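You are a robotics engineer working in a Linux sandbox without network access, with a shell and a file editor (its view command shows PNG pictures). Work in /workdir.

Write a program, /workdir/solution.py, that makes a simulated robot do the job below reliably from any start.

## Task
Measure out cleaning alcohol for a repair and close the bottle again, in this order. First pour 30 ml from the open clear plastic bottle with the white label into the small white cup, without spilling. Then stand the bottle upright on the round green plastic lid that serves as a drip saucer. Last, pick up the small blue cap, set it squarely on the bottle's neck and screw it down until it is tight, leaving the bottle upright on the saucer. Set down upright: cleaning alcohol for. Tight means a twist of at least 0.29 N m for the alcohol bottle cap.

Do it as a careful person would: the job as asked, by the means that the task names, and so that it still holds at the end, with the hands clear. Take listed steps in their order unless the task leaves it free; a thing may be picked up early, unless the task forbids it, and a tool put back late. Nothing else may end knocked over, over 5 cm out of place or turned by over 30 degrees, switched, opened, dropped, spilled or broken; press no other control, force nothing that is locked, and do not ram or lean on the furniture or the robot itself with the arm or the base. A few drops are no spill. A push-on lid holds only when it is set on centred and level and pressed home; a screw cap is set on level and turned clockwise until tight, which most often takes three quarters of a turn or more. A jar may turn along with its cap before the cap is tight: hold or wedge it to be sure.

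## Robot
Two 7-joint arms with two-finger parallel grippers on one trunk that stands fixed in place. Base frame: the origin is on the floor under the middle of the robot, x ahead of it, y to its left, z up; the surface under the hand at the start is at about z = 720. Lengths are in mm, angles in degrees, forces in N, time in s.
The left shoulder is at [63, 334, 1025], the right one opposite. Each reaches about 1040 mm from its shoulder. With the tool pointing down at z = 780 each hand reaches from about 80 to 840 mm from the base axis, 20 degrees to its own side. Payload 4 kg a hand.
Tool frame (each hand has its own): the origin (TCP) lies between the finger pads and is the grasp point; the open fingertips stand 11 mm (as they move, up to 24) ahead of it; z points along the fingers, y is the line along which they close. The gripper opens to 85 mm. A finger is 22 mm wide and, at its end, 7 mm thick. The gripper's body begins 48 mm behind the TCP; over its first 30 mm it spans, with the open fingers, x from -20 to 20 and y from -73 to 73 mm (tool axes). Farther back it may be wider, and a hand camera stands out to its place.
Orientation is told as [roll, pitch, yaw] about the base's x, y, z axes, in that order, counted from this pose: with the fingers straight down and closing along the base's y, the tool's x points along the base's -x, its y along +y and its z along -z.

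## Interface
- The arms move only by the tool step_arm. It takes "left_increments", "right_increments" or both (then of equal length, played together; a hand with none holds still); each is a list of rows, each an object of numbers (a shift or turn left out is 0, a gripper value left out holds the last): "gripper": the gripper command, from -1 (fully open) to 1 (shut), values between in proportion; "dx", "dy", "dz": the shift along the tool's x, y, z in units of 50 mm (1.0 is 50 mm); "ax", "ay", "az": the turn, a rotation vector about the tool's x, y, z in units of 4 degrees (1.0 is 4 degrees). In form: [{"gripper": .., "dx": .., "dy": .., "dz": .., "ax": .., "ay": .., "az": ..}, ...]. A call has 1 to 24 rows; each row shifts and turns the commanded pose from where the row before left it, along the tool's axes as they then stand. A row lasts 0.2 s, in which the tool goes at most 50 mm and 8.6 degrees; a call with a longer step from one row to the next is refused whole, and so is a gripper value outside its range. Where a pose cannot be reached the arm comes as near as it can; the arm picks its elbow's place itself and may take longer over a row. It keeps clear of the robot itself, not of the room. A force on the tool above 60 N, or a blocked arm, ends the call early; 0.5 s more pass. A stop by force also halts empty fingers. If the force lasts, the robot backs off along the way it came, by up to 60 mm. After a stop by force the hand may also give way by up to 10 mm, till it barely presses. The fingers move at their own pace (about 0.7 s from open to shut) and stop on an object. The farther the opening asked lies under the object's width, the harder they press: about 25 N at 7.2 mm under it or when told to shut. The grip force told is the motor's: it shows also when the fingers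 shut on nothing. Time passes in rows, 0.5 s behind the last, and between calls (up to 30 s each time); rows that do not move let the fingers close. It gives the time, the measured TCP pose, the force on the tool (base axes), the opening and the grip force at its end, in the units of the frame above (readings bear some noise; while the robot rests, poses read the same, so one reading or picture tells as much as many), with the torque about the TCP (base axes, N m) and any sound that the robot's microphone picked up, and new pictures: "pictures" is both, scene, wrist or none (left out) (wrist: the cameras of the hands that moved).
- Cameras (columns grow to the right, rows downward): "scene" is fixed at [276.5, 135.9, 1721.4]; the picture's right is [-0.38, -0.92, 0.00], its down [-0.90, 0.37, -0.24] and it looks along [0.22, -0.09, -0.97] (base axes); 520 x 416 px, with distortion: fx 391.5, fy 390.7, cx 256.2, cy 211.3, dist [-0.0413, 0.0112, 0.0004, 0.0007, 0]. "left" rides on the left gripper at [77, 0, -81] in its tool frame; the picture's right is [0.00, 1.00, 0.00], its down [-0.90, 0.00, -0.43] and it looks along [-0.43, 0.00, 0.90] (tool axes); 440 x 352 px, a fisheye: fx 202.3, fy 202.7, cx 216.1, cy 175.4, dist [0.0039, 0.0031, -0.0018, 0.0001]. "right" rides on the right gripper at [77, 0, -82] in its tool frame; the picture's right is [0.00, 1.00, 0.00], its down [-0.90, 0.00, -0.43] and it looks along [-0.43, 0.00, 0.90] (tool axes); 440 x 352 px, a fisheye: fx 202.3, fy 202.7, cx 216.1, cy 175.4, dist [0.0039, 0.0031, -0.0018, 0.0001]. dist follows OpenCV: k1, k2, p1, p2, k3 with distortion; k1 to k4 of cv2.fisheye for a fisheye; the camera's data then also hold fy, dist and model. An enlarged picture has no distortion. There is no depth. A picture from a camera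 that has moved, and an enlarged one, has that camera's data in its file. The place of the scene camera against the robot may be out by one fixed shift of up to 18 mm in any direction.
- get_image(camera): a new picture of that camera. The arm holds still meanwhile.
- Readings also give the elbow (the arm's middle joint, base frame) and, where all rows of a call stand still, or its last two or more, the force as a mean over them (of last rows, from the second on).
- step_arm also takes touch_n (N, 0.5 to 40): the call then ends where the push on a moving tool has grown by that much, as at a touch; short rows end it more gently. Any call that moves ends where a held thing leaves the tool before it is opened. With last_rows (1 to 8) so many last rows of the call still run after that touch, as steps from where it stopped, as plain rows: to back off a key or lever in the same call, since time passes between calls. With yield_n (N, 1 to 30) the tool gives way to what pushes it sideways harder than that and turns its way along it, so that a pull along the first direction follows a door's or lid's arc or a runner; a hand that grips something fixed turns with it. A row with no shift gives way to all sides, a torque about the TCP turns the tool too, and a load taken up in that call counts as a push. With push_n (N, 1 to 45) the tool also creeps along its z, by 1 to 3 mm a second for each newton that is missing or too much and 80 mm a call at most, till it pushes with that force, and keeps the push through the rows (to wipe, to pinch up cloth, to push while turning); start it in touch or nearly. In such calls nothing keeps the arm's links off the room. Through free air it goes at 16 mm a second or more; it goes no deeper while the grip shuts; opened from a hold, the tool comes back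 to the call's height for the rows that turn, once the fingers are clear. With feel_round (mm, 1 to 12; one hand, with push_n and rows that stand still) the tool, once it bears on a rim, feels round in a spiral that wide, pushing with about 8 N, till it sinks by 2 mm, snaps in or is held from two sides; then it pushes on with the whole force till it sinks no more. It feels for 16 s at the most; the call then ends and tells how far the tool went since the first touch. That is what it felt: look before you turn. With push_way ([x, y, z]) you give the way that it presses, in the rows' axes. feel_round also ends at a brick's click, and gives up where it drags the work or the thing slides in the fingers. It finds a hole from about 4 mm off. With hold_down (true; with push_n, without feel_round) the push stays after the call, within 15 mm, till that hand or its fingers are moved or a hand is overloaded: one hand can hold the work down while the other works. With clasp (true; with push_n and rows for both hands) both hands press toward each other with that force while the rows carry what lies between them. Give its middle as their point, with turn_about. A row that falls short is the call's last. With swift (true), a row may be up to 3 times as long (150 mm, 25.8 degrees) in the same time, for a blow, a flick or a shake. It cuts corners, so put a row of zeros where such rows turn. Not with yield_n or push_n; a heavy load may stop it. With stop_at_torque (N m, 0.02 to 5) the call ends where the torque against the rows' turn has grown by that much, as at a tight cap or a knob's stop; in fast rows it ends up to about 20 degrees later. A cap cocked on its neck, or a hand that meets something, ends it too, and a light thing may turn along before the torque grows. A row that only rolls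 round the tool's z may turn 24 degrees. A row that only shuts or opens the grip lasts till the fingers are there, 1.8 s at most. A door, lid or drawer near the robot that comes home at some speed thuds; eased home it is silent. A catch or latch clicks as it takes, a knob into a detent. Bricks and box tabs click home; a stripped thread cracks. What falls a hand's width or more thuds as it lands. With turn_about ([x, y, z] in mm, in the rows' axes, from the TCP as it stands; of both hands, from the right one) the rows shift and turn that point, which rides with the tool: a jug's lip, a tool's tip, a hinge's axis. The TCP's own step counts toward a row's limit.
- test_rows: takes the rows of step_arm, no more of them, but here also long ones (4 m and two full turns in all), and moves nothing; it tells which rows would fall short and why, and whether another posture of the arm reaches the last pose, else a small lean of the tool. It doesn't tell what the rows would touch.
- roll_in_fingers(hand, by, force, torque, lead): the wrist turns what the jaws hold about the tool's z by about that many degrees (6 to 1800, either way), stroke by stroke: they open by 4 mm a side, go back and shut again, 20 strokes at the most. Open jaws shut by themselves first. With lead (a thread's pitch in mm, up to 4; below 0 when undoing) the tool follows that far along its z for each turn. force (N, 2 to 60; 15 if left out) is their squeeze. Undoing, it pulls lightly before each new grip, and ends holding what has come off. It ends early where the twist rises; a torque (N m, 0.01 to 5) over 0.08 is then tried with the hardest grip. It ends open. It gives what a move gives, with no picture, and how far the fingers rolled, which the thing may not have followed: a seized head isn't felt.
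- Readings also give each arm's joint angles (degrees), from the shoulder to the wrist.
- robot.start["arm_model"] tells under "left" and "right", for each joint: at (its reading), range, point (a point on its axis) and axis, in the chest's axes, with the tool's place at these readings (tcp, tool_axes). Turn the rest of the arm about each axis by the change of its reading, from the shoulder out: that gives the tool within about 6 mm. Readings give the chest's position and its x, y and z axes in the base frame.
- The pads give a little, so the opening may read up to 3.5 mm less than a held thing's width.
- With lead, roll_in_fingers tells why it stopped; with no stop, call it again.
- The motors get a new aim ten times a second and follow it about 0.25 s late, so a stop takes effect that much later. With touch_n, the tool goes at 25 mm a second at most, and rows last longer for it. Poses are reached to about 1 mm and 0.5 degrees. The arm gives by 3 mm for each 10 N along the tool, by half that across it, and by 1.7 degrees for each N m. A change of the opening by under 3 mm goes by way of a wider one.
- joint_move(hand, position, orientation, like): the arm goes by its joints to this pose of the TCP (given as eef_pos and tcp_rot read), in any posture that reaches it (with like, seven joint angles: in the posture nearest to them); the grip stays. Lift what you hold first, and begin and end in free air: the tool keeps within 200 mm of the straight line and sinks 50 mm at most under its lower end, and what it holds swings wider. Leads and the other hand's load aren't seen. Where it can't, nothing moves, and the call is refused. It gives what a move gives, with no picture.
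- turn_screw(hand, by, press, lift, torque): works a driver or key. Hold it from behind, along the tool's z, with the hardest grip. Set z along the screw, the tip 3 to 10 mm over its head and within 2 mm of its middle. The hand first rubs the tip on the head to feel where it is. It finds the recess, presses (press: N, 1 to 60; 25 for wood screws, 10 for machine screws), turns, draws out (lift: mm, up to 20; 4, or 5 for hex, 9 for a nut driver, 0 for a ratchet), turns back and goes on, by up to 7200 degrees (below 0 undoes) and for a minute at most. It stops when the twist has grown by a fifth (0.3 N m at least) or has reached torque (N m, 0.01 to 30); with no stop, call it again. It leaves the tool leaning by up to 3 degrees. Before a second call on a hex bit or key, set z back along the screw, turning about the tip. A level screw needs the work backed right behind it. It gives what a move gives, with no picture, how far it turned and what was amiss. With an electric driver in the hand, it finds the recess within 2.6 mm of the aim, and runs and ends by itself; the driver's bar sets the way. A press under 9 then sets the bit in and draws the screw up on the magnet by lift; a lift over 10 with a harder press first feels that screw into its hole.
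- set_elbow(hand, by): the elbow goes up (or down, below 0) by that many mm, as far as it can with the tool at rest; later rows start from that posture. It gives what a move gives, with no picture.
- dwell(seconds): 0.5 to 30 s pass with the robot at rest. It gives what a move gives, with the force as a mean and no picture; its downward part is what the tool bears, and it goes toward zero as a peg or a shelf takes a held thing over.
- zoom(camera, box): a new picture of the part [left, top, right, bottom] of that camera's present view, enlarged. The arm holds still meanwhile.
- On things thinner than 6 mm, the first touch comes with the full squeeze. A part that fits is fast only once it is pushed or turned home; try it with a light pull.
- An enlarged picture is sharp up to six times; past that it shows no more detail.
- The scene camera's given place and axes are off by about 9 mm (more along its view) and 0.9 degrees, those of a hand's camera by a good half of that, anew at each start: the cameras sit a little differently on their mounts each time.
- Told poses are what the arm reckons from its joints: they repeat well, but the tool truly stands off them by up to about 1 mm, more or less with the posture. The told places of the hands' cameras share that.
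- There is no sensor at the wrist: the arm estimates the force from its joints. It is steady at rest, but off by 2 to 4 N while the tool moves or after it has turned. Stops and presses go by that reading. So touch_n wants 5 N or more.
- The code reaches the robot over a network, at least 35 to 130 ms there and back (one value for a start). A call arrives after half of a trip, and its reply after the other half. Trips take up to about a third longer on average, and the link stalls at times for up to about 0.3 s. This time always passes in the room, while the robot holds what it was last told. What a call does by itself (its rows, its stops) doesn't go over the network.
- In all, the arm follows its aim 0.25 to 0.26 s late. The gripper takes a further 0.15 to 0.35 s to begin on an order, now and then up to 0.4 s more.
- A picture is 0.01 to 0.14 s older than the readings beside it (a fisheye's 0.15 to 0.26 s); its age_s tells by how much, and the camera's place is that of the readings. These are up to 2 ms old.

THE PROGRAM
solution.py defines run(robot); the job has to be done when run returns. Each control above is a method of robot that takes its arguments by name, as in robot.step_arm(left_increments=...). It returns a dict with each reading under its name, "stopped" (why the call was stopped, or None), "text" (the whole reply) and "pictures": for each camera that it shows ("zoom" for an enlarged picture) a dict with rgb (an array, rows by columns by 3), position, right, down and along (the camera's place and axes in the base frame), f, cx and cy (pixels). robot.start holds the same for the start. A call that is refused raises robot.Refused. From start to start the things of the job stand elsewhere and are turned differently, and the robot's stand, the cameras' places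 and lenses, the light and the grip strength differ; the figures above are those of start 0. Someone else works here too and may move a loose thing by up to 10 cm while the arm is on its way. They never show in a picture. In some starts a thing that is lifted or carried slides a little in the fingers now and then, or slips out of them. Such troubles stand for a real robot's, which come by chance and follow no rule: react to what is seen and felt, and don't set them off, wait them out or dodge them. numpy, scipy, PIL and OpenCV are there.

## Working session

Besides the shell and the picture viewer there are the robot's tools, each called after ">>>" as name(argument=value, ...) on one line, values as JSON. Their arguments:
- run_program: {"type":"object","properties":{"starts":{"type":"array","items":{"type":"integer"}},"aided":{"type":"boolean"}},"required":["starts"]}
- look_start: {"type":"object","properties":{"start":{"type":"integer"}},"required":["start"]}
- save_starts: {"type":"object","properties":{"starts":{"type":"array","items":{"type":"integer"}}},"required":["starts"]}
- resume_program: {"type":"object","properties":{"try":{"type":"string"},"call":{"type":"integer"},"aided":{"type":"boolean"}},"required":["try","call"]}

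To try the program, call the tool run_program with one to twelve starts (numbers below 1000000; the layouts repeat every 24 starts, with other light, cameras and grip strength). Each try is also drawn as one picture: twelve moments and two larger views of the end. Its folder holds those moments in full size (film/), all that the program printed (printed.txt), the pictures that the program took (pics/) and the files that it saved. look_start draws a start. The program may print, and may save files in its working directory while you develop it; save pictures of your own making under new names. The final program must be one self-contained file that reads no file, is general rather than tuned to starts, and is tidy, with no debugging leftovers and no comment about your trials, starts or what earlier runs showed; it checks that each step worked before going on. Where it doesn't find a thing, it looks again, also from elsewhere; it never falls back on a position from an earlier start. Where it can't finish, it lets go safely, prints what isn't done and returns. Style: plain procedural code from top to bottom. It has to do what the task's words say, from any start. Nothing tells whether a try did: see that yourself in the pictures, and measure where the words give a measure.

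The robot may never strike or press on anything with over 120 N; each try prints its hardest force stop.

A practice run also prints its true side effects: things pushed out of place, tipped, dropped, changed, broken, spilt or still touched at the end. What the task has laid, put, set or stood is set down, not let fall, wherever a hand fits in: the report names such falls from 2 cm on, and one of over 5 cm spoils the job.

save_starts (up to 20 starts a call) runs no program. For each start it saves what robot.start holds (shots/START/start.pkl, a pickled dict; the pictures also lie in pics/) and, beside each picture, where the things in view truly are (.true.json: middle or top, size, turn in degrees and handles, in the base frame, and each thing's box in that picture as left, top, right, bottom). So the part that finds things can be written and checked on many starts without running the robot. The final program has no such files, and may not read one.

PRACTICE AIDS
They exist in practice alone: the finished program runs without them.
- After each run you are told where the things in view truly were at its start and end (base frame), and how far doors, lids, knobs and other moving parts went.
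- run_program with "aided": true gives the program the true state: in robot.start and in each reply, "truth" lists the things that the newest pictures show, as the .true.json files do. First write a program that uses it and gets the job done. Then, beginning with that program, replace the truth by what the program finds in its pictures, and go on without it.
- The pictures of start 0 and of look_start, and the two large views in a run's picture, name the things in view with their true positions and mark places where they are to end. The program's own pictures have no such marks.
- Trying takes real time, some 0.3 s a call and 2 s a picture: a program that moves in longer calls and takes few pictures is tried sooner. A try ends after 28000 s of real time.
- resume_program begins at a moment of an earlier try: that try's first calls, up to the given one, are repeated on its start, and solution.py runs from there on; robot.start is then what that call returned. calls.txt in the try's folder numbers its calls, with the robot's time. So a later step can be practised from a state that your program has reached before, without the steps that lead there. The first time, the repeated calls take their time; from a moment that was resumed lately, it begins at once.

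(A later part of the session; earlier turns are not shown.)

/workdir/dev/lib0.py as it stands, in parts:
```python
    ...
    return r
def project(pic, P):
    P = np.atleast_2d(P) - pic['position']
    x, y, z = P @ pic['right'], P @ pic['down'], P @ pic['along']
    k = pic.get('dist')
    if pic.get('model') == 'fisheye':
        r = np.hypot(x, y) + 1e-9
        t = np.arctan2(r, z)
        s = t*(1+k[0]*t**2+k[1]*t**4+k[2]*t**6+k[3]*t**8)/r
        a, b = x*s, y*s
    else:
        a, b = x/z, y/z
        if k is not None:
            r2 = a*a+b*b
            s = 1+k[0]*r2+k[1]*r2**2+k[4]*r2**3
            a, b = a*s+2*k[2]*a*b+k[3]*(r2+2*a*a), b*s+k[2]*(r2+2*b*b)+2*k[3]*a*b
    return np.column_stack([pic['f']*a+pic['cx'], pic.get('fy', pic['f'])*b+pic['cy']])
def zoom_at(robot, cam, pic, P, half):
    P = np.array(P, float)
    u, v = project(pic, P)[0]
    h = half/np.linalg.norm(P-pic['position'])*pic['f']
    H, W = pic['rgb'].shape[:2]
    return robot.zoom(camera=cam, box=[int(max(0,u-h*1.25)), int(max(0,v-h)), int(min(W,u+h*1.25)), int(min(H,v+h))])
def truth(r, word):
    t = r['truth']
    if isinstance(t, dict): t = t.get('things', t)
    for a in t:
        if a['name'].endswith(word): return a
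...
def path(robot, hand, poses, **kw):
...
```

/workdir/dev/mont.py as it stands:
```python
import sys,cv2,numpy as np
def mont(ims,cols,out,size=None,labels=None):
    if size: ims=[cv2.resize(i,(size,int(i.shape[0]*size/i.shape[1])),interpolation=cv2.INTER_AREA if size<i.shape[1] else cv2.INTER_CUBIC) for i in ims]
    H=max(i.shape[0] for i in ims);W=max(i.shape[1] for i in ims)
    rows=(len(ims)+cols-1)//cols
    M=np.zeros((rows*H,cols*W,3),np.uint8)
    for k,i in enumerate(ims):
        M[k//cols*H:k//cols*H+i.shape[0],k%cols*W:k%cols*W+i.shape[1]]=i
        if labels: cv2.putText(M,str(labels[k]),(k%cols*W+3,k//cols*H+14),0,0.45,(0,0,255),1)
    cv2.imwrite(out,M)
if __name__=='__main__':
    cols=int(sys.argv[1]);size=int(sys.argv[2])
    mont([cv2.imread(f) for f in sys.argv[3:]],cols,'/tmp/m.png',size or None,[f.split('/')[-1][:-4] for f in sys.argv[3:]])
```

```bash
cd /workdir; cat > dev/p1_motion.py <<'E'
# ---------------------------------------------------------------- readings and moves

def call(control, **arguments):
    """Run one control of the robot and keep its readings."""
    reply = getattr(state["robot"], control)(**arguments)
    if "left_eef_pos" in reply:
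        state["now"] = reply
    return reply


def reading(hand, name):
    return state["now"][f"{hand}_{name}"]


def pose(hand):
    turn = Rotation.from_euler("xyz", reading(hand, "tcp_rot"), degrees=True)
    return np.array(reading(hand, "eef_pos"), float), turn.as_matrix() @ FINGERS_DOWN


def rotation(vector):
    """Matrix of a rotation vector in degrees."""
    return cv2.Rodrigues(np.radians(np.asarray(vector, float)))[0]


def turn_between(first, second):
    return Rotation.from_matrix(first.T @ second).as_rotvec(degrees=True)


def unit(vector):
    return vector / norm(vector, axis=-1, keepdims=True)


def flat(vector):
    return vector * [1.0, 1.0, 0.0]


def towards(heading):
    return np.array([np.cos(np.radians(heading)), np.sin(np.radians(heading)), 0.0])


def heading_of(vector):
    return np.degrees(np.arctan2(vector[1], vector[0]))


def lean_of(axis):
    return np.degrees(np.arccos(np.clip(axis[2], -1, 1)))


def aim(heading, dip):
    """Tool axes with the fingers along a heading, dipped below level, the camera on top."""
    along = towards(heading) * np.cos(np.radians(dip)) - UP * np.sin(np.radians(dip))
    across = towards(heading - 90)
    return np.column_stack([np.cross(across, along), across, along])


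def subdivide(poses, step, turn):
    """The way through some poses, in pieces of at most step mm and turn degrees."""
    way = [poses[0]]
    for (p0, axes0), (p1, axes1) in zip(poses, poses[1:]):
        spin = turn_between(axes0, axes1)
        count = int(np.ceil(max(norm(p1 - p0) / step, norm(spin) / turn, 1)))
        way += [(p0 + (p1 - p0) * i / count, axes0 @ rotation(spin * i / count))
                for i in range(1, count + 1)]
    return way


def rows_through(hand, poses, step, turn):
    way = subdivide([pose(hand), *poses], step, turn)
    rows = []
    for (p0, axes0), (p1, axes1) in zip(way, way[1:]):
        values = np.r_[axes0.T @ (p1 - p0) / 50, turn_between(axes0, axes1) / 4]
        rows.append(dict(zip(("dx", "dy", "dz", "ax", "ay", "az"), values.tolist())))
    return rows


def rows_in_reach(hand, rows):
    return "fall short" not in call("test_rows", **{f"{hand}_increments": rows})["text"]


def in_reach(hand, poses):
    return rows_in_reach(hand, rows_through(hand, poses, 2000, 180))


def play(hand, rows, **options):
    return call("step_arm", **{f"{hand}_increments": rows}, **options)["stopped"]


def move(hand, *poses, step=30, turn=7):
    """Go through poses in straight lines; a stop on the way is an error."""
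    rows = rows_through(hand, poses, step, turn)
    for first in range(0, len(rows), 24):
        if not rows_in_reach(hand, rows[first:first + 24]):
            raise RuntimeError(f"the {hand} arm cannot follow its way")
        stopped = play(hand, rows[first:first + 24])
        if stopped:
            raise RuntimeError(stopped)


def shift(hand, by, step=30):
    position, axes = pose(hand)
    move(hand, (position + by, axes), step=step)


def move_exactly(hand, position, axes, step=10):
    for _ in range(4):
        move(hand, (position, axes), step=step, turn=3)
        if norm(pose(hand)[0] - position) < 0.8:
            break


def touch_down(hand, depth):
    """Sink slowly by at most depth; tell whether something was met."""
    position, axes = pose(hand)
    rows = rows_through(hand, [(position - UP * depth, axes)], max(1.0, depth / 23), 1)
    if not rows_in_reach(hand, rows):
        raise RuntimeError(f"the {hand} arm cannot sink any further")
    return play(hand, rows, touch_n=6) is not None


def gripper_value(opening):
    return 1 - 2 * opening / FULL_OPENING


def set_opening(hand, opening):
    play(hand, [{"gripper": gripper_value(opening)}, {}, {}])


def holds(hand, width):
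    return reading(hand, "grasp_force") > 3 and abs(reading(hand, "opening") - width) < 4


# ---------------------------------------------------------------- choosing postures and ways

def shoulder(hand):
    points = np.array(state["robot"].start["arm_model"][hand]["point"])
    return np.r_[points[0, :2], points[1, 2]] + state["now"]["chest position"]


def outward(hand, place):
    return heading_of(place - shoulder(hand))


def postures(hand, position, axes):
    """The two elbow-up sets of joint angles for a tool pose, and the elbow's place."""
    model = state["robot"].start["arm_model"][hand]
    joints = np.array([*model["point"][1::2], model["tcp"]])
    upper, fore, tool = norm(np.diff(joints, axis=0), axis=1)
    wrist = position - axes[:, 2] * tool - shoulder(hand)
    bend = np.arccos(np.clip((wrist @ wrist - upper ** 2 - fore ** 2) / (2 * upper * fore), -1, 1))
    slope = lean_of(unit(wrist)) - np.degrees(np.arctan2(fore * np.sin(bend), upper + fore * np.cos(bend)))
    heading, bend = heading_of(wrist), np.degrees(bend)
    rest = aim(heading, slope + bend - 90).T @ axes
    sense = -model["axis"][0][2]
    angles = [[-sense * heading, slope, 0, bend, sense * heading_of(-flip * rest[:, 2]),
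               flip * lean_of(rest[2]), sense * heading_of(flip * rest[2] * [1, -1, 1])]
              for flip in (1, -1)]
    return np.array(angles), shoulder(hand) + aim(heading, slope - 90)[:, 2] * upper


def joint_room(hand, angles):
    """Degrees between joint angles and the nearest of their limits."""
    low, high = np.array(state["robot"].start["arm_model"][hand]["range"]).T
    return np.minimum(angles - low, high - angles).min(axis=-1)


def posts(*names):
    """Known things as upright cylinders: place, radius and the height of the top."""
    return [(places[name], SIZES[name][0], places[name][2] + SIZES[name][1])
            for name in names if name in places]


def clearance(position, axes, elbow, obstacles):
    """Smallest gap of hand and forearm to the obstacles, the trunk and the sides of the table."""
    centres = position + HAND_BALLS[:, :3] @ axes.T
    centres = np.vstack([centres, np.linspace(centres[-1], elbow, 5)])
    radii = np.r_[HAND_BALLS[:, 3], [50] * 5]
    gaps = [norm(np.maximum(np.abs(centres) - TRUNK_CORNER, 0), axis=1),
            centres[:, 1] - SIDE_LIMITS[0], SIDE_LIMITS[1] - centres[:, 1]]
    for place, radius, top in obstacles:
        gaps.append(np.hypot(np.maximum(norm(flat(centres - place), axis=1) - radius, 0),
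                             np.maximum(centres[:, 2] - top, 0)))
    return (np.array(gaps) - radii).min()


def rate(hand, poses, obstacles):
    """How easy a way is (1 with room to spare, 0 or less if barred) and the posture to begin it in."""
    way = subdivide(poses, 60, 25)
    solved = [postures(hand, *stop) for stop in way]
    angles = np.array([both for both, _ in solved])
    first = angles[0]
    room = joint_room(hand, np.unwrap(angles, period=360, axis=0)).min(axis=0)
    gap = min(clearance(*stop, elbow, obstacles) for stop, (_, elbow) in zip(way, solved))
    best = np.argmax(np.minimum(room, 30) - 0.01 * np.abs(first[:, [4, 6]]).max(axis=1))
    return min((room[best] - 5) / 25, (gap - 3) / 30, 1), first[best]


def ranked(hand, options, obstacles):
    """Options of the form (cost, poses, ...) that are not barred, the best first."""
    rated = [(rate(hand, option[1], obstacles)[0], option) for option in options]
    rated.sort(key=lambda entry: entry[1][0] - entry[0])
    return [option for ease, option in rated if ease > 0]


def best_of(hand, options, obstacles, purpose):
    options = ranked(hand, options, obstacles)
    if not options:
        raise RuntimeError(f"the {hand} arm has no free way to {purpose}")
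    return options[0]


def aloft(position, axes):
    """The pose at travel height from which a hand comes down to the given one."""
    slant = max(lean_of(axes[:, 2]) - 155, 0)
    return flat(position) + UP * max(position[2], TRAVEL_HEIGHT), axes @ rotation([0, slant, 0])


def rise(hand):
    if pose(hand)[0][2] < TRAVEL_HEIGHT - 15:
        move(hand, aloft(*pose(hand)))


def swing(hand, poses):
    """Rise, then go by the joints to the first pose of a way, in a posture that suits all of it."""
    rise(hand)
    for stops in ([poses], [[rest_pose(hand)], poses]):
        try:
            for way in stops:
                position, axes = way[0]
                angles = Rotation.from_matrix(axes @ FINGERS_DOWN).as_euler("xyz", degrees=True)
                reply = call("joint_move", hand=hand, position=position.tolist(),
                             orientation=angles.tolist(), like=rate(hand, way, [])[1].tolist())
                if reply["stopped"]:
                    raise RuntimeError(reply["stopped"])
            return
        except state["robot"].Refused:
            continue
    move(hand, poses[0])


def rest_pose(hand):
    return flat(shoulder(hand)) * [1, 1.3, 0] + [400, 0, 1020], aim(0, 65)


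def park(hand):
    if norm(pose(hand)[0] - rest_pose(hand)[0]) > 20:
        swing(hand, [rest_pose(hand)])


E
cat > dev/p0_head.py <<'E'
"""Pour 30 ml of alcohol into the cup, stand the bottle on the saucer and screw its cap tight."""
import cv2
import numpy as np
from numpy.linalg import norm
from scipy.optimize import least_squares
from scipy.spatial.transform import Rotation

UP = np.array([0.0, 0.0, 1.0])
FINGERS_DOWN = np.diag([-1.0, 1.0, -1.0])
TABLE = 720.0
TRAVEL_HEIGHT = TABLE + 230
FULL_OPENING = 85.0
TRUNK_CORNER = np.array([205.0, 420.0, 900.0])
SIDE_LIMITS = (-640.0, 760.0)
# The hand with open fingers, as balls in the tool frame (x, y, z, radius); the last is the wrist.
HAND_BALLS = np.array([
    (0, 47, 0, 13), (0, -47, 0, 13), (0, 55, -42, 19), (0, -55, -42, 19), (0, 50, -80, 19),
    (0, -50, -80, 19), (0, 0, -70, 24), (80, 0, -104, 22), (-42, 0, -106, 22), (0, 0, -135, 40),
    (58, 25, -157, 24), (58, -25, -157, 24), (0, 0, -195, 40), (0, 0, -250, 44), (0, 0, -310, 52)], float)
SIZES = {"bottle": (25, 115), "cup": (29, 50), "saucer": (56, 9), "cap": (13.5, 3)}
state = {}
places = {}


E
cat dev/p0_head.py dev/p1_motion.py > solution.py; python3 - <<'E' >> solution.py
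s=open('/workdir/dev/lib0.py').read()
print(s[s.index('def project'):s.index('def truth')])
E
cat >> solution.py <<'E'
import pickle
def run(robot):
    state.update(robot=robot, now=robot.start)
    names={'bottle':'bottle','cup':'cup','lid':'saucer','cap':'cap'}
    def upd(r):
        for t in r['truth']:
            n=names.get(t['name'].split()[-1])
            if n:
                new=np.array(t['centre'][:2]+[720.])
                if n in places and norm(new-places[n])>3: print('MOVED',n,places[n],new,state['now']['clock'],pose('left')[0],pose('right')[0])
                places[n]=new
    upd(robot.start)
    data=[]
    def wide(cam):
        r=robot.get_image(camera=cam); upd(r); p=r['pictures'][cam]
        data.append(dict(kind='wide',cam=cam,pic=p,truth=dict(places)))
        return p
    def zoom(cam,p,n):
        r=zoom_at(robot,cam,p,places[n]+UP*SIZES[n][1]/2,{'cap':25,'cup':45,'bottle':65,'saucer':65}[n])
        data.append(dict(kind=n,cam=cam,pic=r['pictures']['zoom'],truth=dict(places)))
    park('left');park('right')
    p=wide('scene')
    for n in list(places): zoom('scene',p,n)
    for hand,y in (('left',100),('right',-50)):
        swing(hand,[(np.array([560,y,1020.]),aim(0,65))])
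        p=wide(hand)
        if hand=='left':
            for n in list(places): zoom(hand,p,n)
        views={'left':[('bottle',15,170),('bottle',45,240),('cup',45,200),('saucer',45,240)],'right':[('cap',65,220),('cap',30,200),('cup',25,240),('bottle',25,200),('saucer',20,260)]}[hand]
        for n,dip,dist in views:
            opts=[]
            for dh in range(-70,71,10):
                h=outward(hand,places[n])+dh; R=aim(h,dip)
                q=places[n]+UP*SIZES[n][1]/2-aim(h,dip+17)[:,2]*dist-R@[77,0,-81]
                opts.append((abs(dh)/200,[aloft(q,R),(q,R)]))
            try:
                way=best_of(hand,opts,posts('cup','bottle'),'look')[1]
                swing(hand,way); print(n,np.round(rate(hand,way,[])[1]),reading(hand,'joint angles'),state['now']['clock'])
                move(hand,way[1])
            except RuntimeError as e:
                print('ERR',n,e); continue
            zoom(hand,wide(hand),n)
        park(hand)
    pickle.dump(data,open('data.pkl','wb'))
E
```

```text
(no output)
```

>>> run_program(starts=[0,5,6,23], aided=true)

```text
start 0: the program ran to its end; ended at 111 s after 80 calls; force stops 0; side effects: none; picture: runs/013_start0/film.png
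truly, at the start (base frame, mm): cleaning alcohol bottle middle [400.0, 193.0, 777.0], turned 6.0 degrees; parts washing cup middle [651.0, 241.0, 745.0], turned -153.0 degrees; green plastic lid middle [748.0, 26.0, 724.0], turned 176.0 degrees; alcohol bottle cap middle [550.0, -105.0, 721.0], turned 90.0 degrees; blackened fuse middle [550.0, -255.0, 723.0], turned 100.0 degrees; glass fuse middle [500.0, -255.0, 723.0], turned 100.0 degrees; dusting brush middle [548.0, -415.0, 724.0], turned 10.0 degrees
truly, at the end (base frame, mm): cleaning alcohol bottle middle [400.0, 193.0, 777.0], turned 6.0 degrees; parts washing cup middle [651.0, 241.0, 745.0], turned -153.0 degrees; green plastic lid middle [748.0, 26.0, 724.0], turned 176.0 degrees; dusting brush middle [548.0, -415.0, 724.0], turned 10.0 degrees; sorting tray middle [430.0, -540.0, 731.0], turned 90.0 degrees; grey 9 V battery middle [578.0, -500.0, 728.0], turned -180.0 degrees; blue 9 V battery middle [578.0, -540.0, 728.0], turned -180.0 degrees; glass fuse middle [500.0, -255.0, 723.0], turned 100.0 degrees; blackened fuse middle [550.0, -255.0, 723.0], turned 100.0 degrees; alcohol bottle cap middle [550.0, -105.0, 721.0], turned 90.0 degrees
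truly, parts that move: spares drawer slides from 0 (shut) to 280 (open) mm: 0 at the start, 0 to 0 on the way, 0 at the end; tool drawer slides from 0 (shut) to 280 (open) mm: 0 at the start, 0 to 0 on the way, 0 at the end
bottle [-35.  46.   0. 110. 130. -90. -19.] [-35.9, 46.0, -1.1, 109.7, 130.0, -89.6, -19.7] 28.3
bottle [-29.  27.   0. 111. 141. -74. -37.] [-27.6, 26.5, 1.5, 111.2, 140.2, -74.1, -36.6] 33.6
cup [-20.  28.   0. 109. 115. -46. -62.] [-19.7, 27.6, 1.1, 109.0, 114.1, -47.0, -61.7] 38.3
saucer [ 24.  29.   0. 107.  -0.  -1.   0.] [23.8, 28.9, 0.2, 106.8, 10.8, -0.9, -10.7] 48.0
cap [ 43.  22.   0. 105.  31.  44. -79.] [43.3, 21.5, 1.1, 104.7, 30.3, 43.9, -78.2] 60.9
cap [-19.  35.   0. 112. 110. -67. -36.] [-18.7, 35.1, 0.4, 111.8, 110.2, -67.2, -36.2] 70.1
cup [ 44.  38.   0. 115.   0. -37.  -0.] [43.3, 37.7, -0.6, 114.6, 0.2, -37.6, 0.2] 80.4
bottle [ 20.  38.   0. 113.  92. -62. -32.] [18.5, 38.1, -1.3, 113.1, 92.4, -61.7, -32.0] 89.2
saucer [ 58.  44.   0. 107. -74. -58.  30.] [58.2, 43.8, 1.1, 106.7, -73.8, -57.6, 30.0] 101.5

start 5: the program ran to its end; ended at 113 s after 80 calls; force stops 0; side effects: none; picture: runs/013_start5/film.png
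truly, at the start (base frame, mm): cleaning alcohol bottle middle [299.0, 235.0, 777.0], turned -122.0 degrees; parts washing cup middle [660.0, 317.0, 745.0], turned 6.0 degrees; green plastic lid middle [703.0, 170.0, 724.0], turned 107.0 degrees; alcohol bottle cap middle [500.0, 30.0, 721.0], turned 90.0 degrees; blackened fuse middle [500.0, -120.0, 723.0], turned 100.0 degrees
truly, at the end (base frame, mm): cleaning alcohol bottle middle [299.0, 235.0, 777.0], turned -122.0 degrees; parts washing cup middle [704.0, 375.0, 745.0], turned 7.0 degrees; green plastic lid middle [703.0, 170.0, 724.0], turned 107.0 degrees; grey 9 V battery middle [528.0, -450.0, 728.0], turned -180.0 degrees; blue 9 V battery middle [528.0, -490.0, 728.0], turned -180.0 degrees; dusting brush middle [498.0, -365.0, 724.0], turned 10.0 degrees; sorting tray middle [380.0, -490.0, 731.0], turned 90.0 degrees; glass fuse middle [450.0, -120.0, 723.0], turned 100.0 degrees; blackened fuse middle [500.0, -120.0, 723.0], turned 100.0 degrees
truly, parts that move: spares drawer slides from 0 (shut) to 280 (open) mm: 0 at the start, 0 to 0 on the way, 0 at the end; tool drawer slides from 0 (shut) to 280 (open) mm: 0 at the start, 0 to 0 on the way, 0 at the end
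bottle [-49.  43.   0. 119. 142. -89. -11.] [-48.3, 43.5, 1.3, 119.1, 142.3, -89.3, -10.0] 28.6
bottle [-43.  21.   0. 122. 149. -75. -27.] [-41.5, 20.8, 2.4, 121.8, 148.3, -75.5, -25.7] 34.4
cup [-28.  28.   0. 108. 115. -46. -62.] [-26.0, 28.0, 2.2, 108.3, 114.1, -47.6, -61.9] 40.1
MOVED cup [660. 317. 720.] [693. 360. 720.] 41.8 [591.  377.1 810.6] [ 459.8 -428.9 1020.2]
saucer [-10.  28.   0. 109. 108. -37. -68.] [-8.9, 27.7, 0.8, 108.5, 108.1, -36.9, -68.3] 45.4
MOVED cup [693. 360. 720.] [704. 375. 720.] 47.1 [624.2 245.5 824.1] [ 459.8 -428.9 1020.2]
cap [ 29.  19.   0. 108. -23.  33.  47.] [27.6, 19.5, -2.0, 108.0, -21.8, 32.6, 46.2] 66.9
cap [ -2.  37.   0. 108. 109. -66. -39.] [-1.7, 37.0, 0.1, 107.7, 109.0, -66.5, -38.7] 77.6
cup [ 48.  48.   0.  87.   0. -20.   0.] [48.0, 48.5, 0.9, 86.7, 1.1, -20.1, -1.3] 88.3
bottle [ 29.  37.   0. 115.  92. -63. -31.] [26.5, 37.4, -3.0, 114.7, 93.0, -60.7, -31.1] 97.4
saucer [ 17.  42.   0. 112.  52. -52. -22.] [16.6, 42.1, 0.4, 111.3, 52.7, -51.9, -22.6] 103.8

start 6: the program ran to its end; ended at 101 s after 79 calls; force stops 0; side effects: none; picture: runs/013_start6/film.png
truly, at the start (base frame, mm): cleaning alcohol bottle middle [758.0, 154.0, 777.0], turned 83.0 degrees; parts washing cup middle [1003.0, 45.0, 745.0], turned 155.0 degrees; green plastic lid middle [984.0, 187.0, 724.0], turned 53.0 degrees
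truly, at the end (base frame, mm): cleaning alcohol bottle middle [758.0, 154.0, 777.0], turned 83.0 degrees; parts washing cup middle [1003.0, 45.0, 745.0], turned 155.0 degrees; green plastic lid middle [984.0, 187.0, 724.0], turned 53.0 degrees; sorting tray middle [480.0, -540.0, 731.0], turned 90.0 degrees; dusting brush middle [598.0, -415.0, 724.0], turned 10.0 degrees; grey 9 V battery middle [628.0, -500.0, 728.0], turned -180.0 degrees; blue 9 V battery middle [628.0, -540.0, 728.0], turned -180.0 degrees; glass fuse middle [734.0, -300.0, 723.0], turned 100.0 degrees
truly, parts that move: spares drawer slides from 0 (shut) to 280 (open) mm: 0 at the start, 0 to 0 on the way, 0 at the end
bottle [-12.  46.   0. 110.  65. -63. -23.] [-13.9, 46.0, -2.2, 109.8, 65.0, -61.6, -22.0] 27.4
bottle [  6.  27.   0. 111.  85. -13. -72.] [3.8, 26.7, -2.6, 110.9, 85.9, -11.8, -72.1] 34.4
cup [17. 61.  0. 41. -0. 34. -0.] [16.9, 60.7, 0.0, 40.5, 0.7, 33.8, -0.6] 42.2
saucer [ 9. 49.  0. 65.  0. 21.  0.] [8.3, 49.4, -0.6, 65.1, -0.2, 20.2, 0.6] 47.6
cap [14. 38.  0. 75. -0. 42. -0.] [13.5, 38.4, -0.7, 74.6, 0.7, 42.2, -0.6] 61.6
cap [ 32.  35.   0. 111. -61. -38.  33.] [32.7, 35.4, 1.4, 111.7, -59.6, -37.0, 32.1] 69.4
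cup [ 22.  55.   0.  72.  -0. -11.  -0.] [21.4, 54.8, -0.3, 71.7, -0.6, -11.7, 0.6] 77.3
bottle [ 35.  42.   0. 103.   0. -30.   0.] [34.2, 41.9, -0.7, 103.2, -0.6, -30.2, 1.1] 83.1
saucer [ 16.  64.   0.  54.  82. -32. -67.] [15.6, 64.5, 0.0, 54.4, 80.8, -31.9, -66.7] 91.3

start 23: the program ran to its end; ended at 118 s after 80 calls; force stops 0; side effects: none; picture: runs/013_start23/film.png
truly, at the start (base frame, mm): cleaning alcohol bottle middle [521.0, 132.0, 777.0], turned -19.0 degrees; parts washing cup middle [667.0, 150.0, 745.0], turned 148.0 degrees; green plastic lid middle [862.0, -51.0, 724.0], turned -98.0 degrees; alcohol bottle cap middle [629.0, -200.0, 721.0], turned 90.0 degrees
truly, at the end (base frame, mm): cleaning alcohol bottle middle [521.0, 132.0, 777.0], turned -19.0 degrees; parts washing cup middle [667.0, 150.0, 745.0], turned 148.0 degrees; green plastic lid middle [862.0, -51.0, 724.0], turned -98.0 degrees; dusting brush middle [548.0, -465.0, 724.0], turned 10.0 degrees; glass fuse middle [579.0, -350.0, 723.0], turned 100.0 degrees; sorting tray middle [430.0, -590.0, 731.0], turned 90.0 degrees; grey 9 V battery middle [578.0, -550.0, 728.0], turned -180.0 degrees; blackened fuse middle [629.0, -350.0, 723.0], turned 100.0 degrees; blue 9 V battery middle [578.0, -590.0, 728.0], turned -180.0 degrees; alcohol bottle cap middle [629.0, -200.0, 721.0], turned 90.0 degrees
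truly, parts that move: spares drawer slides from 0 (shut) to 280 (open) mm: 0 at the start, 0 to 0 on the way, 0 at the end
bottle [-24.  47.   0. 105. 112. -84. -26.] [-24.9, 47.6, -1.2, 105.3, 112.3, -83.7, -26.2] 27.3
bottle [-17.  31.   0. 103. -49.  66. 129.] [-16.8, 30.6, 0.3, 103.2, -49.3, 66.5, 129.1] 41.9
cup [-10.  31.   0. 103. -64.  46. 113.] [-10.9, 30.9, -0.9, 102.7, -63.2, 46.0, 113.1] 46.8
saucer [ 20.  44.   0.  75. -35.  20.  45.] [19.7, 44.5, 0.5, 75.3, -36.3, 20.0, 45.9] 54.8
cap [ 13.  19.   0. 109.  -0.  27.  -0.] [11.5, 19.1, -1.5, 108.5, 0.8, 27.4, -0.6] 69.4
cap [  53.   38.    0.  105. -109.  -66.   41.] [52.1, 38.0, -0.5, 105.2, -108.8, -66.4, 41.1] 79.5
cup [ 18.  38.   0. 114.  56. -46. -26.] [15.5, 38.0, -2.9, 113.9, 55.1, -44.7, -24.1] 93.2
bottle [ 10.  40.   0. 109.  92. -61. -35.] [8.8, 39.7, -1.5, 108.8, 91.7, -60.4, -34.9] 99.6
saucer [ 19.  41.   0. 116.  -0. -46.  -0.] [19.2, 40.8, 0.4, 115.8, 0.7, -46.8, -0.3] 108.8
```

```bash
cd /workdir; cat > /tmp/a.py <<'E'
import sys,pickle; sys.path.insert(0,'/workdir/dev')
from mont import mont
ims=[];lab=[]
for s in (5,23):
    D=pickle.load(open(f'runs/013_start{s}/data.pkl','rb'))
    for i,d in enumerate(D):
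        if d['kind']!='wide' or i in(5,) : ims.append(d['pic']['rgb'][:,:,::-1].copy()); lab.append(f"{s} {i} {d['cam']}")
mont(ims,9,'/tmp/m.png',220,lab)
E
python3 /tmp/a.py
```

```text
(no output)
```

View /tmp/m.png

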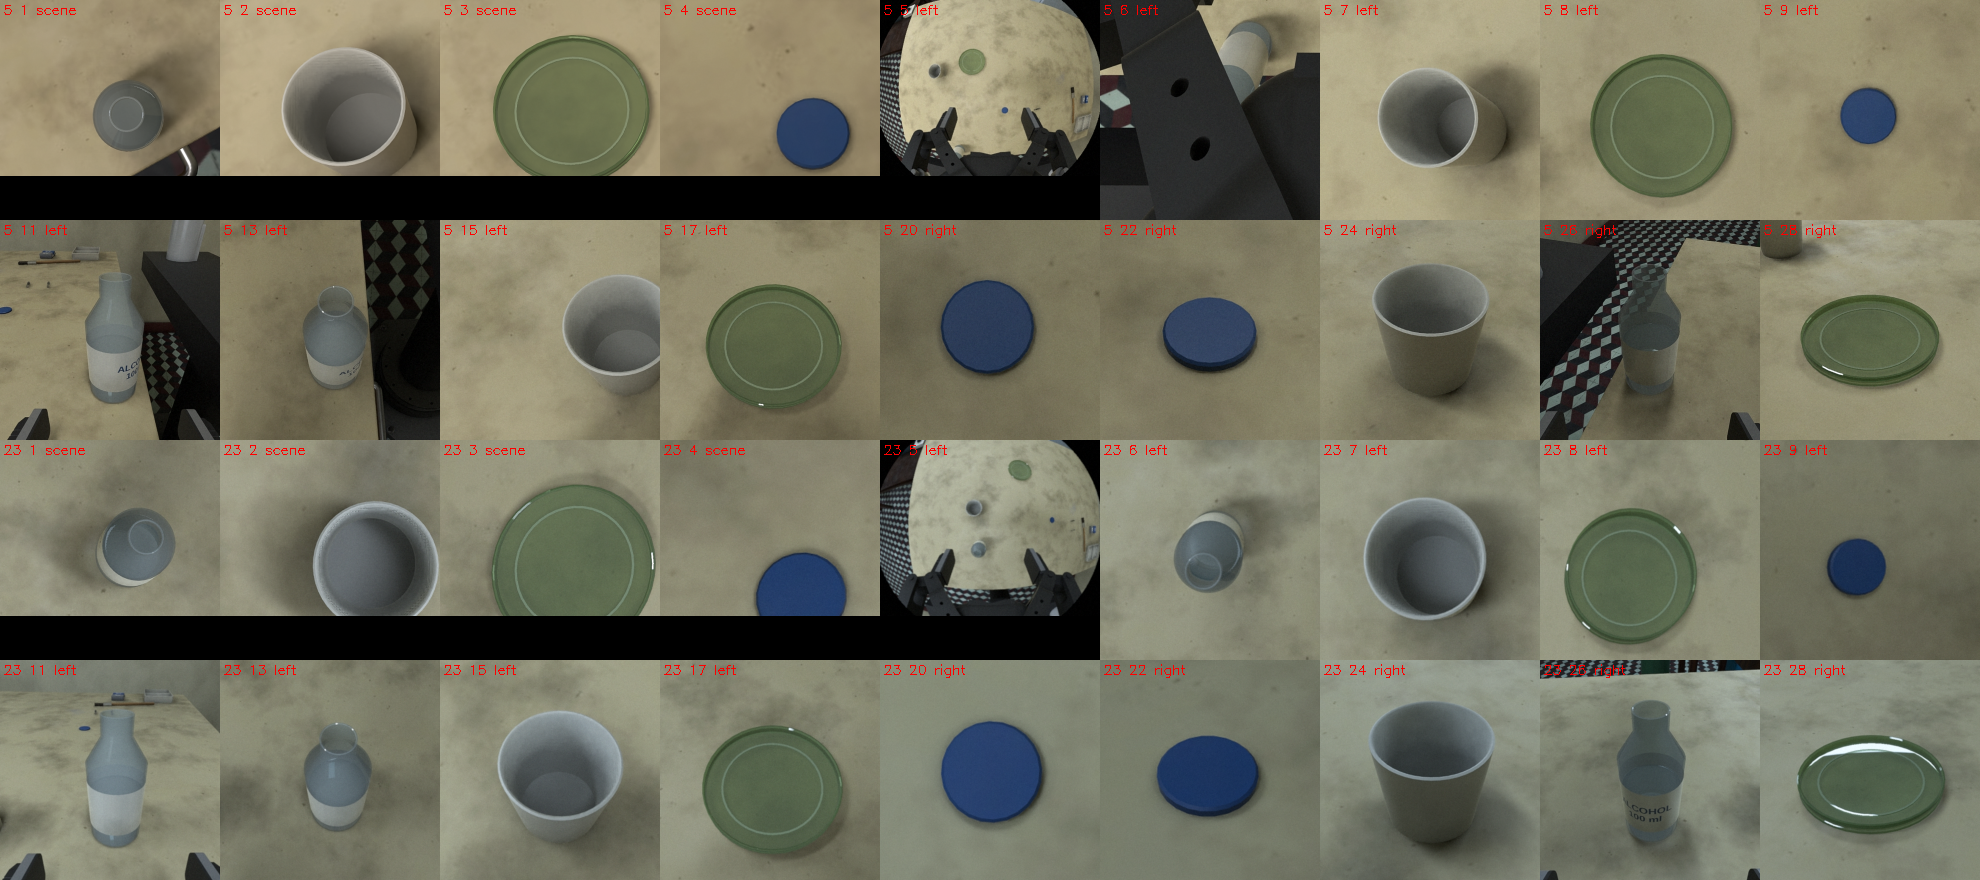

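```bash
cd /workdir; cat > dev/p2_vision.py <<'E'
# ---------------------------------------------------------------- pictures and outlines

def project(picture, points):
    """Pixels of points in the base frame."""
    offset = points - picture["position"]
    x, y, z = (offset @ picture[axis] for axis in ("right", "down", "along"))
    off_axis = np.hypot(x, y) + 1e-9
    if picture.get("model") == "fisheye":
        radius, terms = np.arctan2(off_axis, z), picture["dist"]
    else:
        radius, terms = off_axis / np.maximum(z, 1), picture.get("dist", [])[:2]
    scale = radius * (1 + sum(k * radius ** (2 * i + 2) for i, k in enumerate(terms))) / off_axis
    return np.stack([picture["f"] * x * scale + picture["cx"],
                     picture.get("fy", picture["f"]) * y * scale + picture["cy"]], axis=-1)


def inside(picture, pixels, margin=3):
    return ((pixels > margin) & (pixels < np.array(picture["rgb"].shape[1::-1]) - 1 - margin)).all(axis=-1)


def sample(image, pixels):
    """Interpolated values of an image with several channels."""
    where = [pixels[..., 1], pixels[..., 0]]
    return np.stack([map_coordinates(image[..., i], where, order=1, mode="nearest")
                     for i in range(image.shape[2])], axis=-1)


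def tones(picture, blur=1.0):
    """Brightness, blueness and greenness on a log scale, so that shadows leave the last two alone."""
    smooth = cv2.GaussianBlur(picture["rgb"].astype(np.float32), (0, 0), blur)
    red, green, blue = np.moveaxis(np.log(smooth + 10), 2, 0)
    return np.dstack([(red + green + blue) / 6, blue - (red + green) / 2, green - red])


def ring(radius, height, angles):
    return np.column_stack([radius * np.cos(angles), radius * np.sin(angles), np.full(len(angles), height)])


def outline(shape, eye):
    """Points and directions of the edges that a round thing shows to an eye in its own frame."""
    corners = np.array(shape["profile"], float)
    sides = np.diff(corners, axis=0)
    normals = np.array([(0, -1), *(sides[:, ::-1] * [1, -1]), (0, 1)])
    away, bearing = np.hypot(*eye[:2]), np.arctan2(eye[1], eye[0])
    angles = np.linspace(-np.pi, np.pi, 60, endpoint=False)
    arcs, points, directions = [], [], []
    for (radius, height), below, above in zip(corners, normals, normals[1:]):
        to_eye = np.column_stack([away * np.cos(angles) - radius, np.full(60, eye[2] - height)])
        if below[0] * above[1] > below[1] * above[0]:
            arcs.append((radius, height, angles[(to_eye @ below) * (to_eye @ above) < 0]))
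    arcs = [arc for arc in arcs if arc[:2] not in [circle[:2] for circle in shape["rings"]]]
    arcs += [(radius, height, angles[whole | (away * np.cos(angles) > radius)])
             for radius, height, whole in shape["rings"]]
    for radius, height, seen in arcs:
        points.append(ring(radius, height, seen + bearing))
        directions.append(ring(1, 0, seen + bearing + np.pi / 2))
    for corner, side in zip(corners, sides):
        grazing = (corner[0] + side[0] / side[1] * (eye[2] - corner[1])) / (away + 1e-9)
        count = int(norm(side) / 4)
        if abs(grazing) < 1 and count:
            for spoke in ring(1, 0, bearing + np.arccos(grazing) * np.array([1, -1])):
                plane = np.array([spoke, UP])
                points.append((corner + np.outer(np.arange(0.5, count) / count, side)) @ plane)
                directions.append(np.tile(unit(side) @ plane, (count, 1)))
    return np.vstack(points), np.vstack(directions)


def across_edges(picture, points, directions):
    """Pixels of edge points and the edges' normals in the picture."""
    pixels = project(picture, points)
    along = unit(project(picture, points + 0.1 * directions) - pixels)
    return pixels, along[..., ::-1] * [1, -1]


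def edge_field(picture, blur):
    """For each pixel, how clearly there is an edge, as a vector of twice its normal's angle."""
    down, right = np.gradient(tones(picture, blur) * (blur + 1), axis=(0, 1))
    total = (right ** 2 + down ** 2).sum(axis=2) + 0.03 ** 2
    return np.dstack([(right ** 2 - down ** 2).sum(axis=2) / total, 2 * (right * down).sum(axis=2) / total])


def agreement(picture, field, points, directions):
    """How well the picture's edges run along an outline, 1 at best."""
    pixels, normals = across_edges(picture, points, directions)
    doubled = np.stack([normals[..., 0] ** 2 - normals[..., 1] ** 2, 2 * normals.prod(axis=-1)], axis=-1)
    return ((sample(field, pixels) * doubled).sum(axis=-1) * inside(picture, pixels)).mean(axis=-1)


def nearest_edges(image, pixels, normals, reach):
    """The clearest edge near each pixel, along its normal, and a weight for it."""
    steps = np.arange(-reach - 0.25, reach + 0.3, 0.25)
    lines = pixels[:, None] + steps[:, None] * normals[:, None]
    along = (normals[:, ::-1] * [1, -1])[:, None]
    values = np.mean([sample(image, lines + aside * along) for aside in (-2, 0, 2)], axis=0)
    slope = norm(values[:, 2:] - values[:, :-2], axis=2) * 2
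    peak = (slope >= np.roll(slope, 1, 1)) & (slope >= np.roll(slope, -1, 1))
    peak[:, [0, -1]] = False
    strength = peak * slope / (slope + 0.02) * np.exp(-(steps[1:-1] / reach) ** 2)
    return pixels + steps[1:-1][strength.argmax(axis=1), None] * normals, strength.max(axis=1)


def fit(picture, shape, place, axes=np.eye(3), rise=0.2, lean=0.01):
    """Snap an outline to the picture's edges, with so much play in height (mm) and lean (degrees)."""
    image = tones(picture)
    play_room = np.array([20, 20, rise, lean, lean])
    change = np.zeros(5)

    def stand(values):
        return place + values[:3], rotation([*values[3:], 0]) @ axes

    def misfit(values):
        foot, frame = stand(values)
        gaps = ((project(picture, foot + points @ frame.T) - edges) * normals).sum(axis=1)
        return np.r_[np.arcsinh(gaps * 2) / np.hypot(1, gaps / 2) ** 0.5 * weights, 3 * values / play_room]

    for reach in (6, 4, 3, 2):
        foot, frame = stand(change)
        points, directions = outline(shape, (picture["position"] - foot) @ frame)
        pixels, normals = across_edges(picture, foot + points @ frame.T, directions @ frame.T)
        edges, weights = nearest_edges(image, pixels, normals, reach)
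        weights *= inside(picture, pixels)
        change = least_squares(misfit, change).x
    foot, frame = stand(change)
    points = points @ frame.T
    score = agreement(picture, edge_field(picture, 1.0), foot + points, directions @ frame.T)
    return {"place": foot, "axes": frame, "score": score, "picture": picture,
            "edges": (points, edges, normals, weights)}


def best_match(picture, shape, guesses, blur, axes=np.eye(3)):
    """The one of some guessed places at which an outline agrees best with the picture."""
    points, directions = outline(shape, (picture["position"] - guesses.mean(axis=0)) @ axes)
    points, directions = points[::2] @ axes.T, directions[::2] @ axes.T
    return guesses[agreement(picture, edge_field(picture, blur), guesses[:, None] + points, directions).argmax()]


def grid(middle, reach, step):
    """Points around a middle, as far out along x, y and z as given."""
    lines = [np.arange(-round(extent / step), round(extent / step) + 1) * step for extent in reach]
    return middle + np.stack(np.meshgrid(*lines, indexing="ij"), axis=-1).reshape(-1, 3)


def locate(picture, shape, guess, reach, rise=0.2):
    """Find an upright thing within reach of a guess."""
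    guess = best_match(picture, shape, grid(guess, (reach, reach, 0), 1.5), 2.5)
    return fit(picture, shape, best_match(picture, shape, grid(guess, (2, 2, min(rise, 4)), 0.5), 1.2), rise=rise)


E
sed -i 's/^from scipy.optimize/from scipy.ndimage import map_coordinates\nfrom scipy.optimize/' dev/p0_head.py
cat > dev/core.py <<'E'
import glob,pickle,sys,time
for _f in sorted(glob.glob('/workdir/dev/p[0-9]_*.py')): exec(compile(open(_f).read(),_f,'exec'))
sys.path.insert(0,'/workdir/dev')
from mont import mont
np.set_printoptions(precision=2,suppress=True,linewidth=200)
def draw(f,scale=1):
    im=cv2.resize(f['picture']['rgb'][:,:,::-1],None,fx=scale,fy=scale,interpolation=cv2.INTER_CUBIC)
    for (u,v),w in zip(project(f['picture'],f['place']+f['edges'][0]),f['edges'][3]):
        cv2.circle(im,(int(((u+.5)*scale-.5)*16),int(((v+.5)*scale-.5)*16)),12,(0,0,255) if w>.2 else (0,255,255),-1,cv2.LINE_AA,4)
    return im
E
cat > dev/shapefit.py <<'E'
exec(open('/workdir/dev/core.py').read())
P=dict(cr=13.6,ch=2.2,cr2=12.8,ch2=3,ub=24,ut=29,uh=50,ui=27.5,sb=55,st=55,sh=9,br=24.7,bs=80,nr=11.7,nh=101,bh=115,ni=10.6,lr=25,lt=64,lb=17)
def shapes(p):
    return {'cap':dict(profile=[(p['cr'],0),(p['cr'],p['ch']),(p['cr2'],p['ch2'])],rings=[]),
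    'cup':dict(profile=[(p['ub'],0),(p['ut'],p['uh'])],rings=[(p['ut'],p['uh'],True),(p['ui'],p['uh'],True)]),
    'saucer':dict(profile=[(p['sb'],0),(p['st'],p['sh'])],rings=[]),
    'bottle':dict(profile=[(p['br'],0),(p['br'],p['bs']),(p['nr'],p['nh']),(p['nr'],p['bh'])],rings=[(p['nr'],p['bh'],True),(p['ni'],p['bh'],True),(p['lr'],p['lt'],True),(p['lr'],p['lb'],False)])}
def corr(pic,c):
    A=np.column_stack([pic[k] for k in('right','down','along')]); B=A@rotation(c[3:])
    return dict(pic,position=pic['position']+A@c[:3],right=B[:,0],down=B[:,1],along=B[:,2])
obs=[]
for s in (0,5,6,23):
    for i,d in enumerate(pickle.load(open(f'runs/013_start{s}/data.pkl','rb'))):
        if d['kind']!='wide' and d['cam']!='scene' and (s,i) not in((5,6),(5,15),(5,24)): d['key']=(s,d['cam']); d['id']=(s,i); obs.append(d)
keys=sorted({d['key'] for d in obs}); C={k:np.zeros(6) for k in keys}
names=list(P); P0=dict(P)
for it in range(5):
    S=shapes(P); rowsJ=[];rowsr=[]
    N=len(names)+6*len(keys)+3*len(obs)
    for j,d in enumerate(obs):
        n=d['kind']; T=d['truth'][n]; pic=corr(d['pic'],C[d['key']])
        f=d['f']=locate(pic,S[n],T,12 if it==0 else 3,rise=5 if it==0 else 1)
        if f['score']<.3: continue
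        pts,edges,nor,w=f['edges']; eye=pic['position']-f['place']
        pts,dirs=outline(S[n],eye); px,nor=across_edges(pic,pts+f['place'],dirs); edges,w=nearest_edges(tones(pic),px,nor,4 if it<2 else 2.5); w*=inside(pic,px)
        g=((px-edges)*nor).sum(1); w=w/np.hypot(1,g/.7)
        def res(pts,c,dp): return ((project(corr(d['pic'],c),pts+T+dp)-edges)*nor).sum(1)*w
        r0=res(pts,C[d['key']],0); J=np.zeros((len(r0),N))
        for a,k in enumerate(names):
            p2=outline(shapes(dict(P,**{k:P[k]+1e-5}))[n],eye)[0]
            if len(p2)==len(pts): J[:,a]=(res(p2,C[d['key']],0)-r0)/1e-5
        o=len(names)+6*keys.index(d['key'])
        for a in range(6): J[:,o+a]=(res(pts,C[d['key']]+np.eye(6)[a]*1e-4,0)-r0)/1e-4
        o=len(names)+6*len(keys)+3*j
        for a in range(3): J[:,o+a]=(res(pts,C[d['key']],np.eye(3)[a]*1e-4)-r0)/1e-4
        rowsJ.append(J);rowsr.append(r0)
    sig=np.r_[[2]*len(names),[4,4,4,.5,.5,.5]*len(keys),[.5]*3*len(obs)]
    cur=np.r_[[P[k]-P0[k] for k in names],np.concatenate([C[k] for k in keys]),np.zeros(3*len(obs))]
    x=np.linalg.lstsq(np.vstack(rowsJ+[np.diag(1/sig)]),-np.concatenate(rowsr+[cur/sig]),rcond=None)[0]
    for a,k in enumerate(names): P[k]+=x[a]
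    for a,k in enumerate(keys): C[k]=C[k]+x[len(names)+6*a:][:6]
    print({k:round(float(v),2) for k,v in P.items()})
for k in keys: print(k,C[k])
print('pose noise',x[len(names)+6*len(keys):].reshape(-1,3).std(0))
for n in S: print(n,' '.join(f"{d['f']['score']:.2f}/{norm(d['f']['place']-d['truth'][n]):.1f}" for d in obs if d['kind']==n))
pickle.dump(C,open('/tmp/C.pkl','wb'))
mont([draw(d['f']) for d in obs if d['id'] in[(23,11),(23,13),(23,15),(23,17),(23,22),(23,28),(5,26),(5,11)]],4,'/tmp/m.png')
E
time python3 dev/shapefit.py
```

```text
{'cr': 13.66, 'ch': 2.11, 'cr2': 12.69, 'ch2': 3.07, 'ub': 24.44, 'ut': 29.43, 'uh': 50.04, 'ui': 27.96, 'sb': 55.63, 'st': 55.66, 'sh': 7.96, 'br': 24.69, 'bs': 80.01, 'nr': 11.73, 'nh': 100.91, 'bh': 115.12, 'ni': 10.66, 'lr': 24.99, 'lt': 64.31, 'lb': 17.52}
{'cr': 13.71, 'ch': 2.08, 'cr2': 12.96, 'ch2': 2.83, 'ub': 24.7, 'ut': 29.7, 'uh': 49.93, 'ui': 28.22, 'sb': 55.64, 'st': 55.81, 'sh': 8.03, 'br': 24.81, 'bs': 79.46, 'nr': 11.77, 'nh': 100.25, 'bh': 114.78, 'ni': 10.76, 'lr': 25.09, 'lt': 64.09, 'lb': 17.79}
{'cr': 13.71, 'ch': 2.13, 'cr2': 13.16, 'ch2': 2.68, 'ub': 24.65, 'ut': 29.67, 'uh': 49.76, 'ui': 28.21, 'sb': 55.66, 'st': 55.83, 'sh': 8.0, 'br': 24.79, 'bs': 79.04, 'nr': 11.77, 'nh': 99.39, 'bh': 114.23, 'ni': 10.78, 'lr': 25.09, 'lt': 63.82, 'lb': 18.1}
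{'cr': 13.72, 'ch': 2.18, 'cr2': 12.77, 'ch2': 3.15, 'ub': 24.6, 'ut': 29.67, 'uh': 49.67, 'ui': 28.21, 'sb': 55.62, 'st': 55.79, 'sh': 8.05, 'br': 24.79, 'bs': 78.88, 'nr': 11.8, 'nh': 99.01, 'bh': 114.01, 'ni': 10.79, 'lr': 25.11, 'lt': 63.74, 'lb': 18.33}
{'cr': 13.73, 'ch': 2.18, 'cr2': 12.82, 'ch2': 3.13, 'ub': 24.54, 'ut': 29.7, 'uh': 49.64, 'ui': 28.21, 'sb': 55.62, 'st': 55.79, 'sh': 8.11, 'br': 24.81, 'bs': 78.9, 'nr': 11.84, 'nh': 98.94, 'bh': 114.03, 'ni': 10.79, 'lr': 25.12, 'lt': 63.83, 'lb': 18.5}
(0, 'left') [2.96 1.21 3.67 0.11 0.45 0.24]
(0, 'right') [ 0.53  0.12 -2.52  0.04  0.38  0.17]
(5, 'left') [-3.74 -1.88 -6.6   0.24  0.36 -0.26]
(5, 'right') [ 0.32  1.27 -6.37 -0.25  0.29 -0.09]
(6, 'left') [-0.87 -1.1  -9.58  0.6  -0.6   0.11]
(6, 'right') [-1.7   0.21 -6.84 -0.23  0.31 -0.1 ]
(23, 'left') [-7.19 -3.86  1.98  0.32  1.25  0.23]
(23, 'right') [ 0.35  0.58 10.49  0.56 -0.04 -0.02]
pose noise [0.64 0.64 0.65]
cap 0.99/0.5 0.99/1.6 0.98/0.6 0.99/1.0 0.98/0.8 0.98/1.6 0.99/1.3 0.99/1.1 0.98/0.5 0.99/0.9 0.98/0.6 0.98/1.1
cup 0.75/1.1 0.65/0.7 0.68/0.7 0.74/0.8 0.56/0.5 0.68/1.9 0.67/1.6 0.73/1.5 0.60/1.5 0.58/0.4
saucer 0.96/0.7 0.96/1.7 0.94/0.4 0.95/0.2 0.95/1.1 0.97/1.1 0.96/0.7 0.96/1.7 0.94/2.4 0.93/0.7 0.92/2.9 0.86/0.8
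bottle 0.68/0.7 0.70/1.3 0.72/1.0 0.74/1.2 0.72/0.5 0.68/1.5 0.60/0.5 0.74/0.4 0.72/0.6 0.71/0.7 0.74/0.8 0.63/2.8 0.68/1.2 0.63/3.1 0.63/0.5
real	0m23.972s
user	0m24.179s
sys	0m0.594s
```

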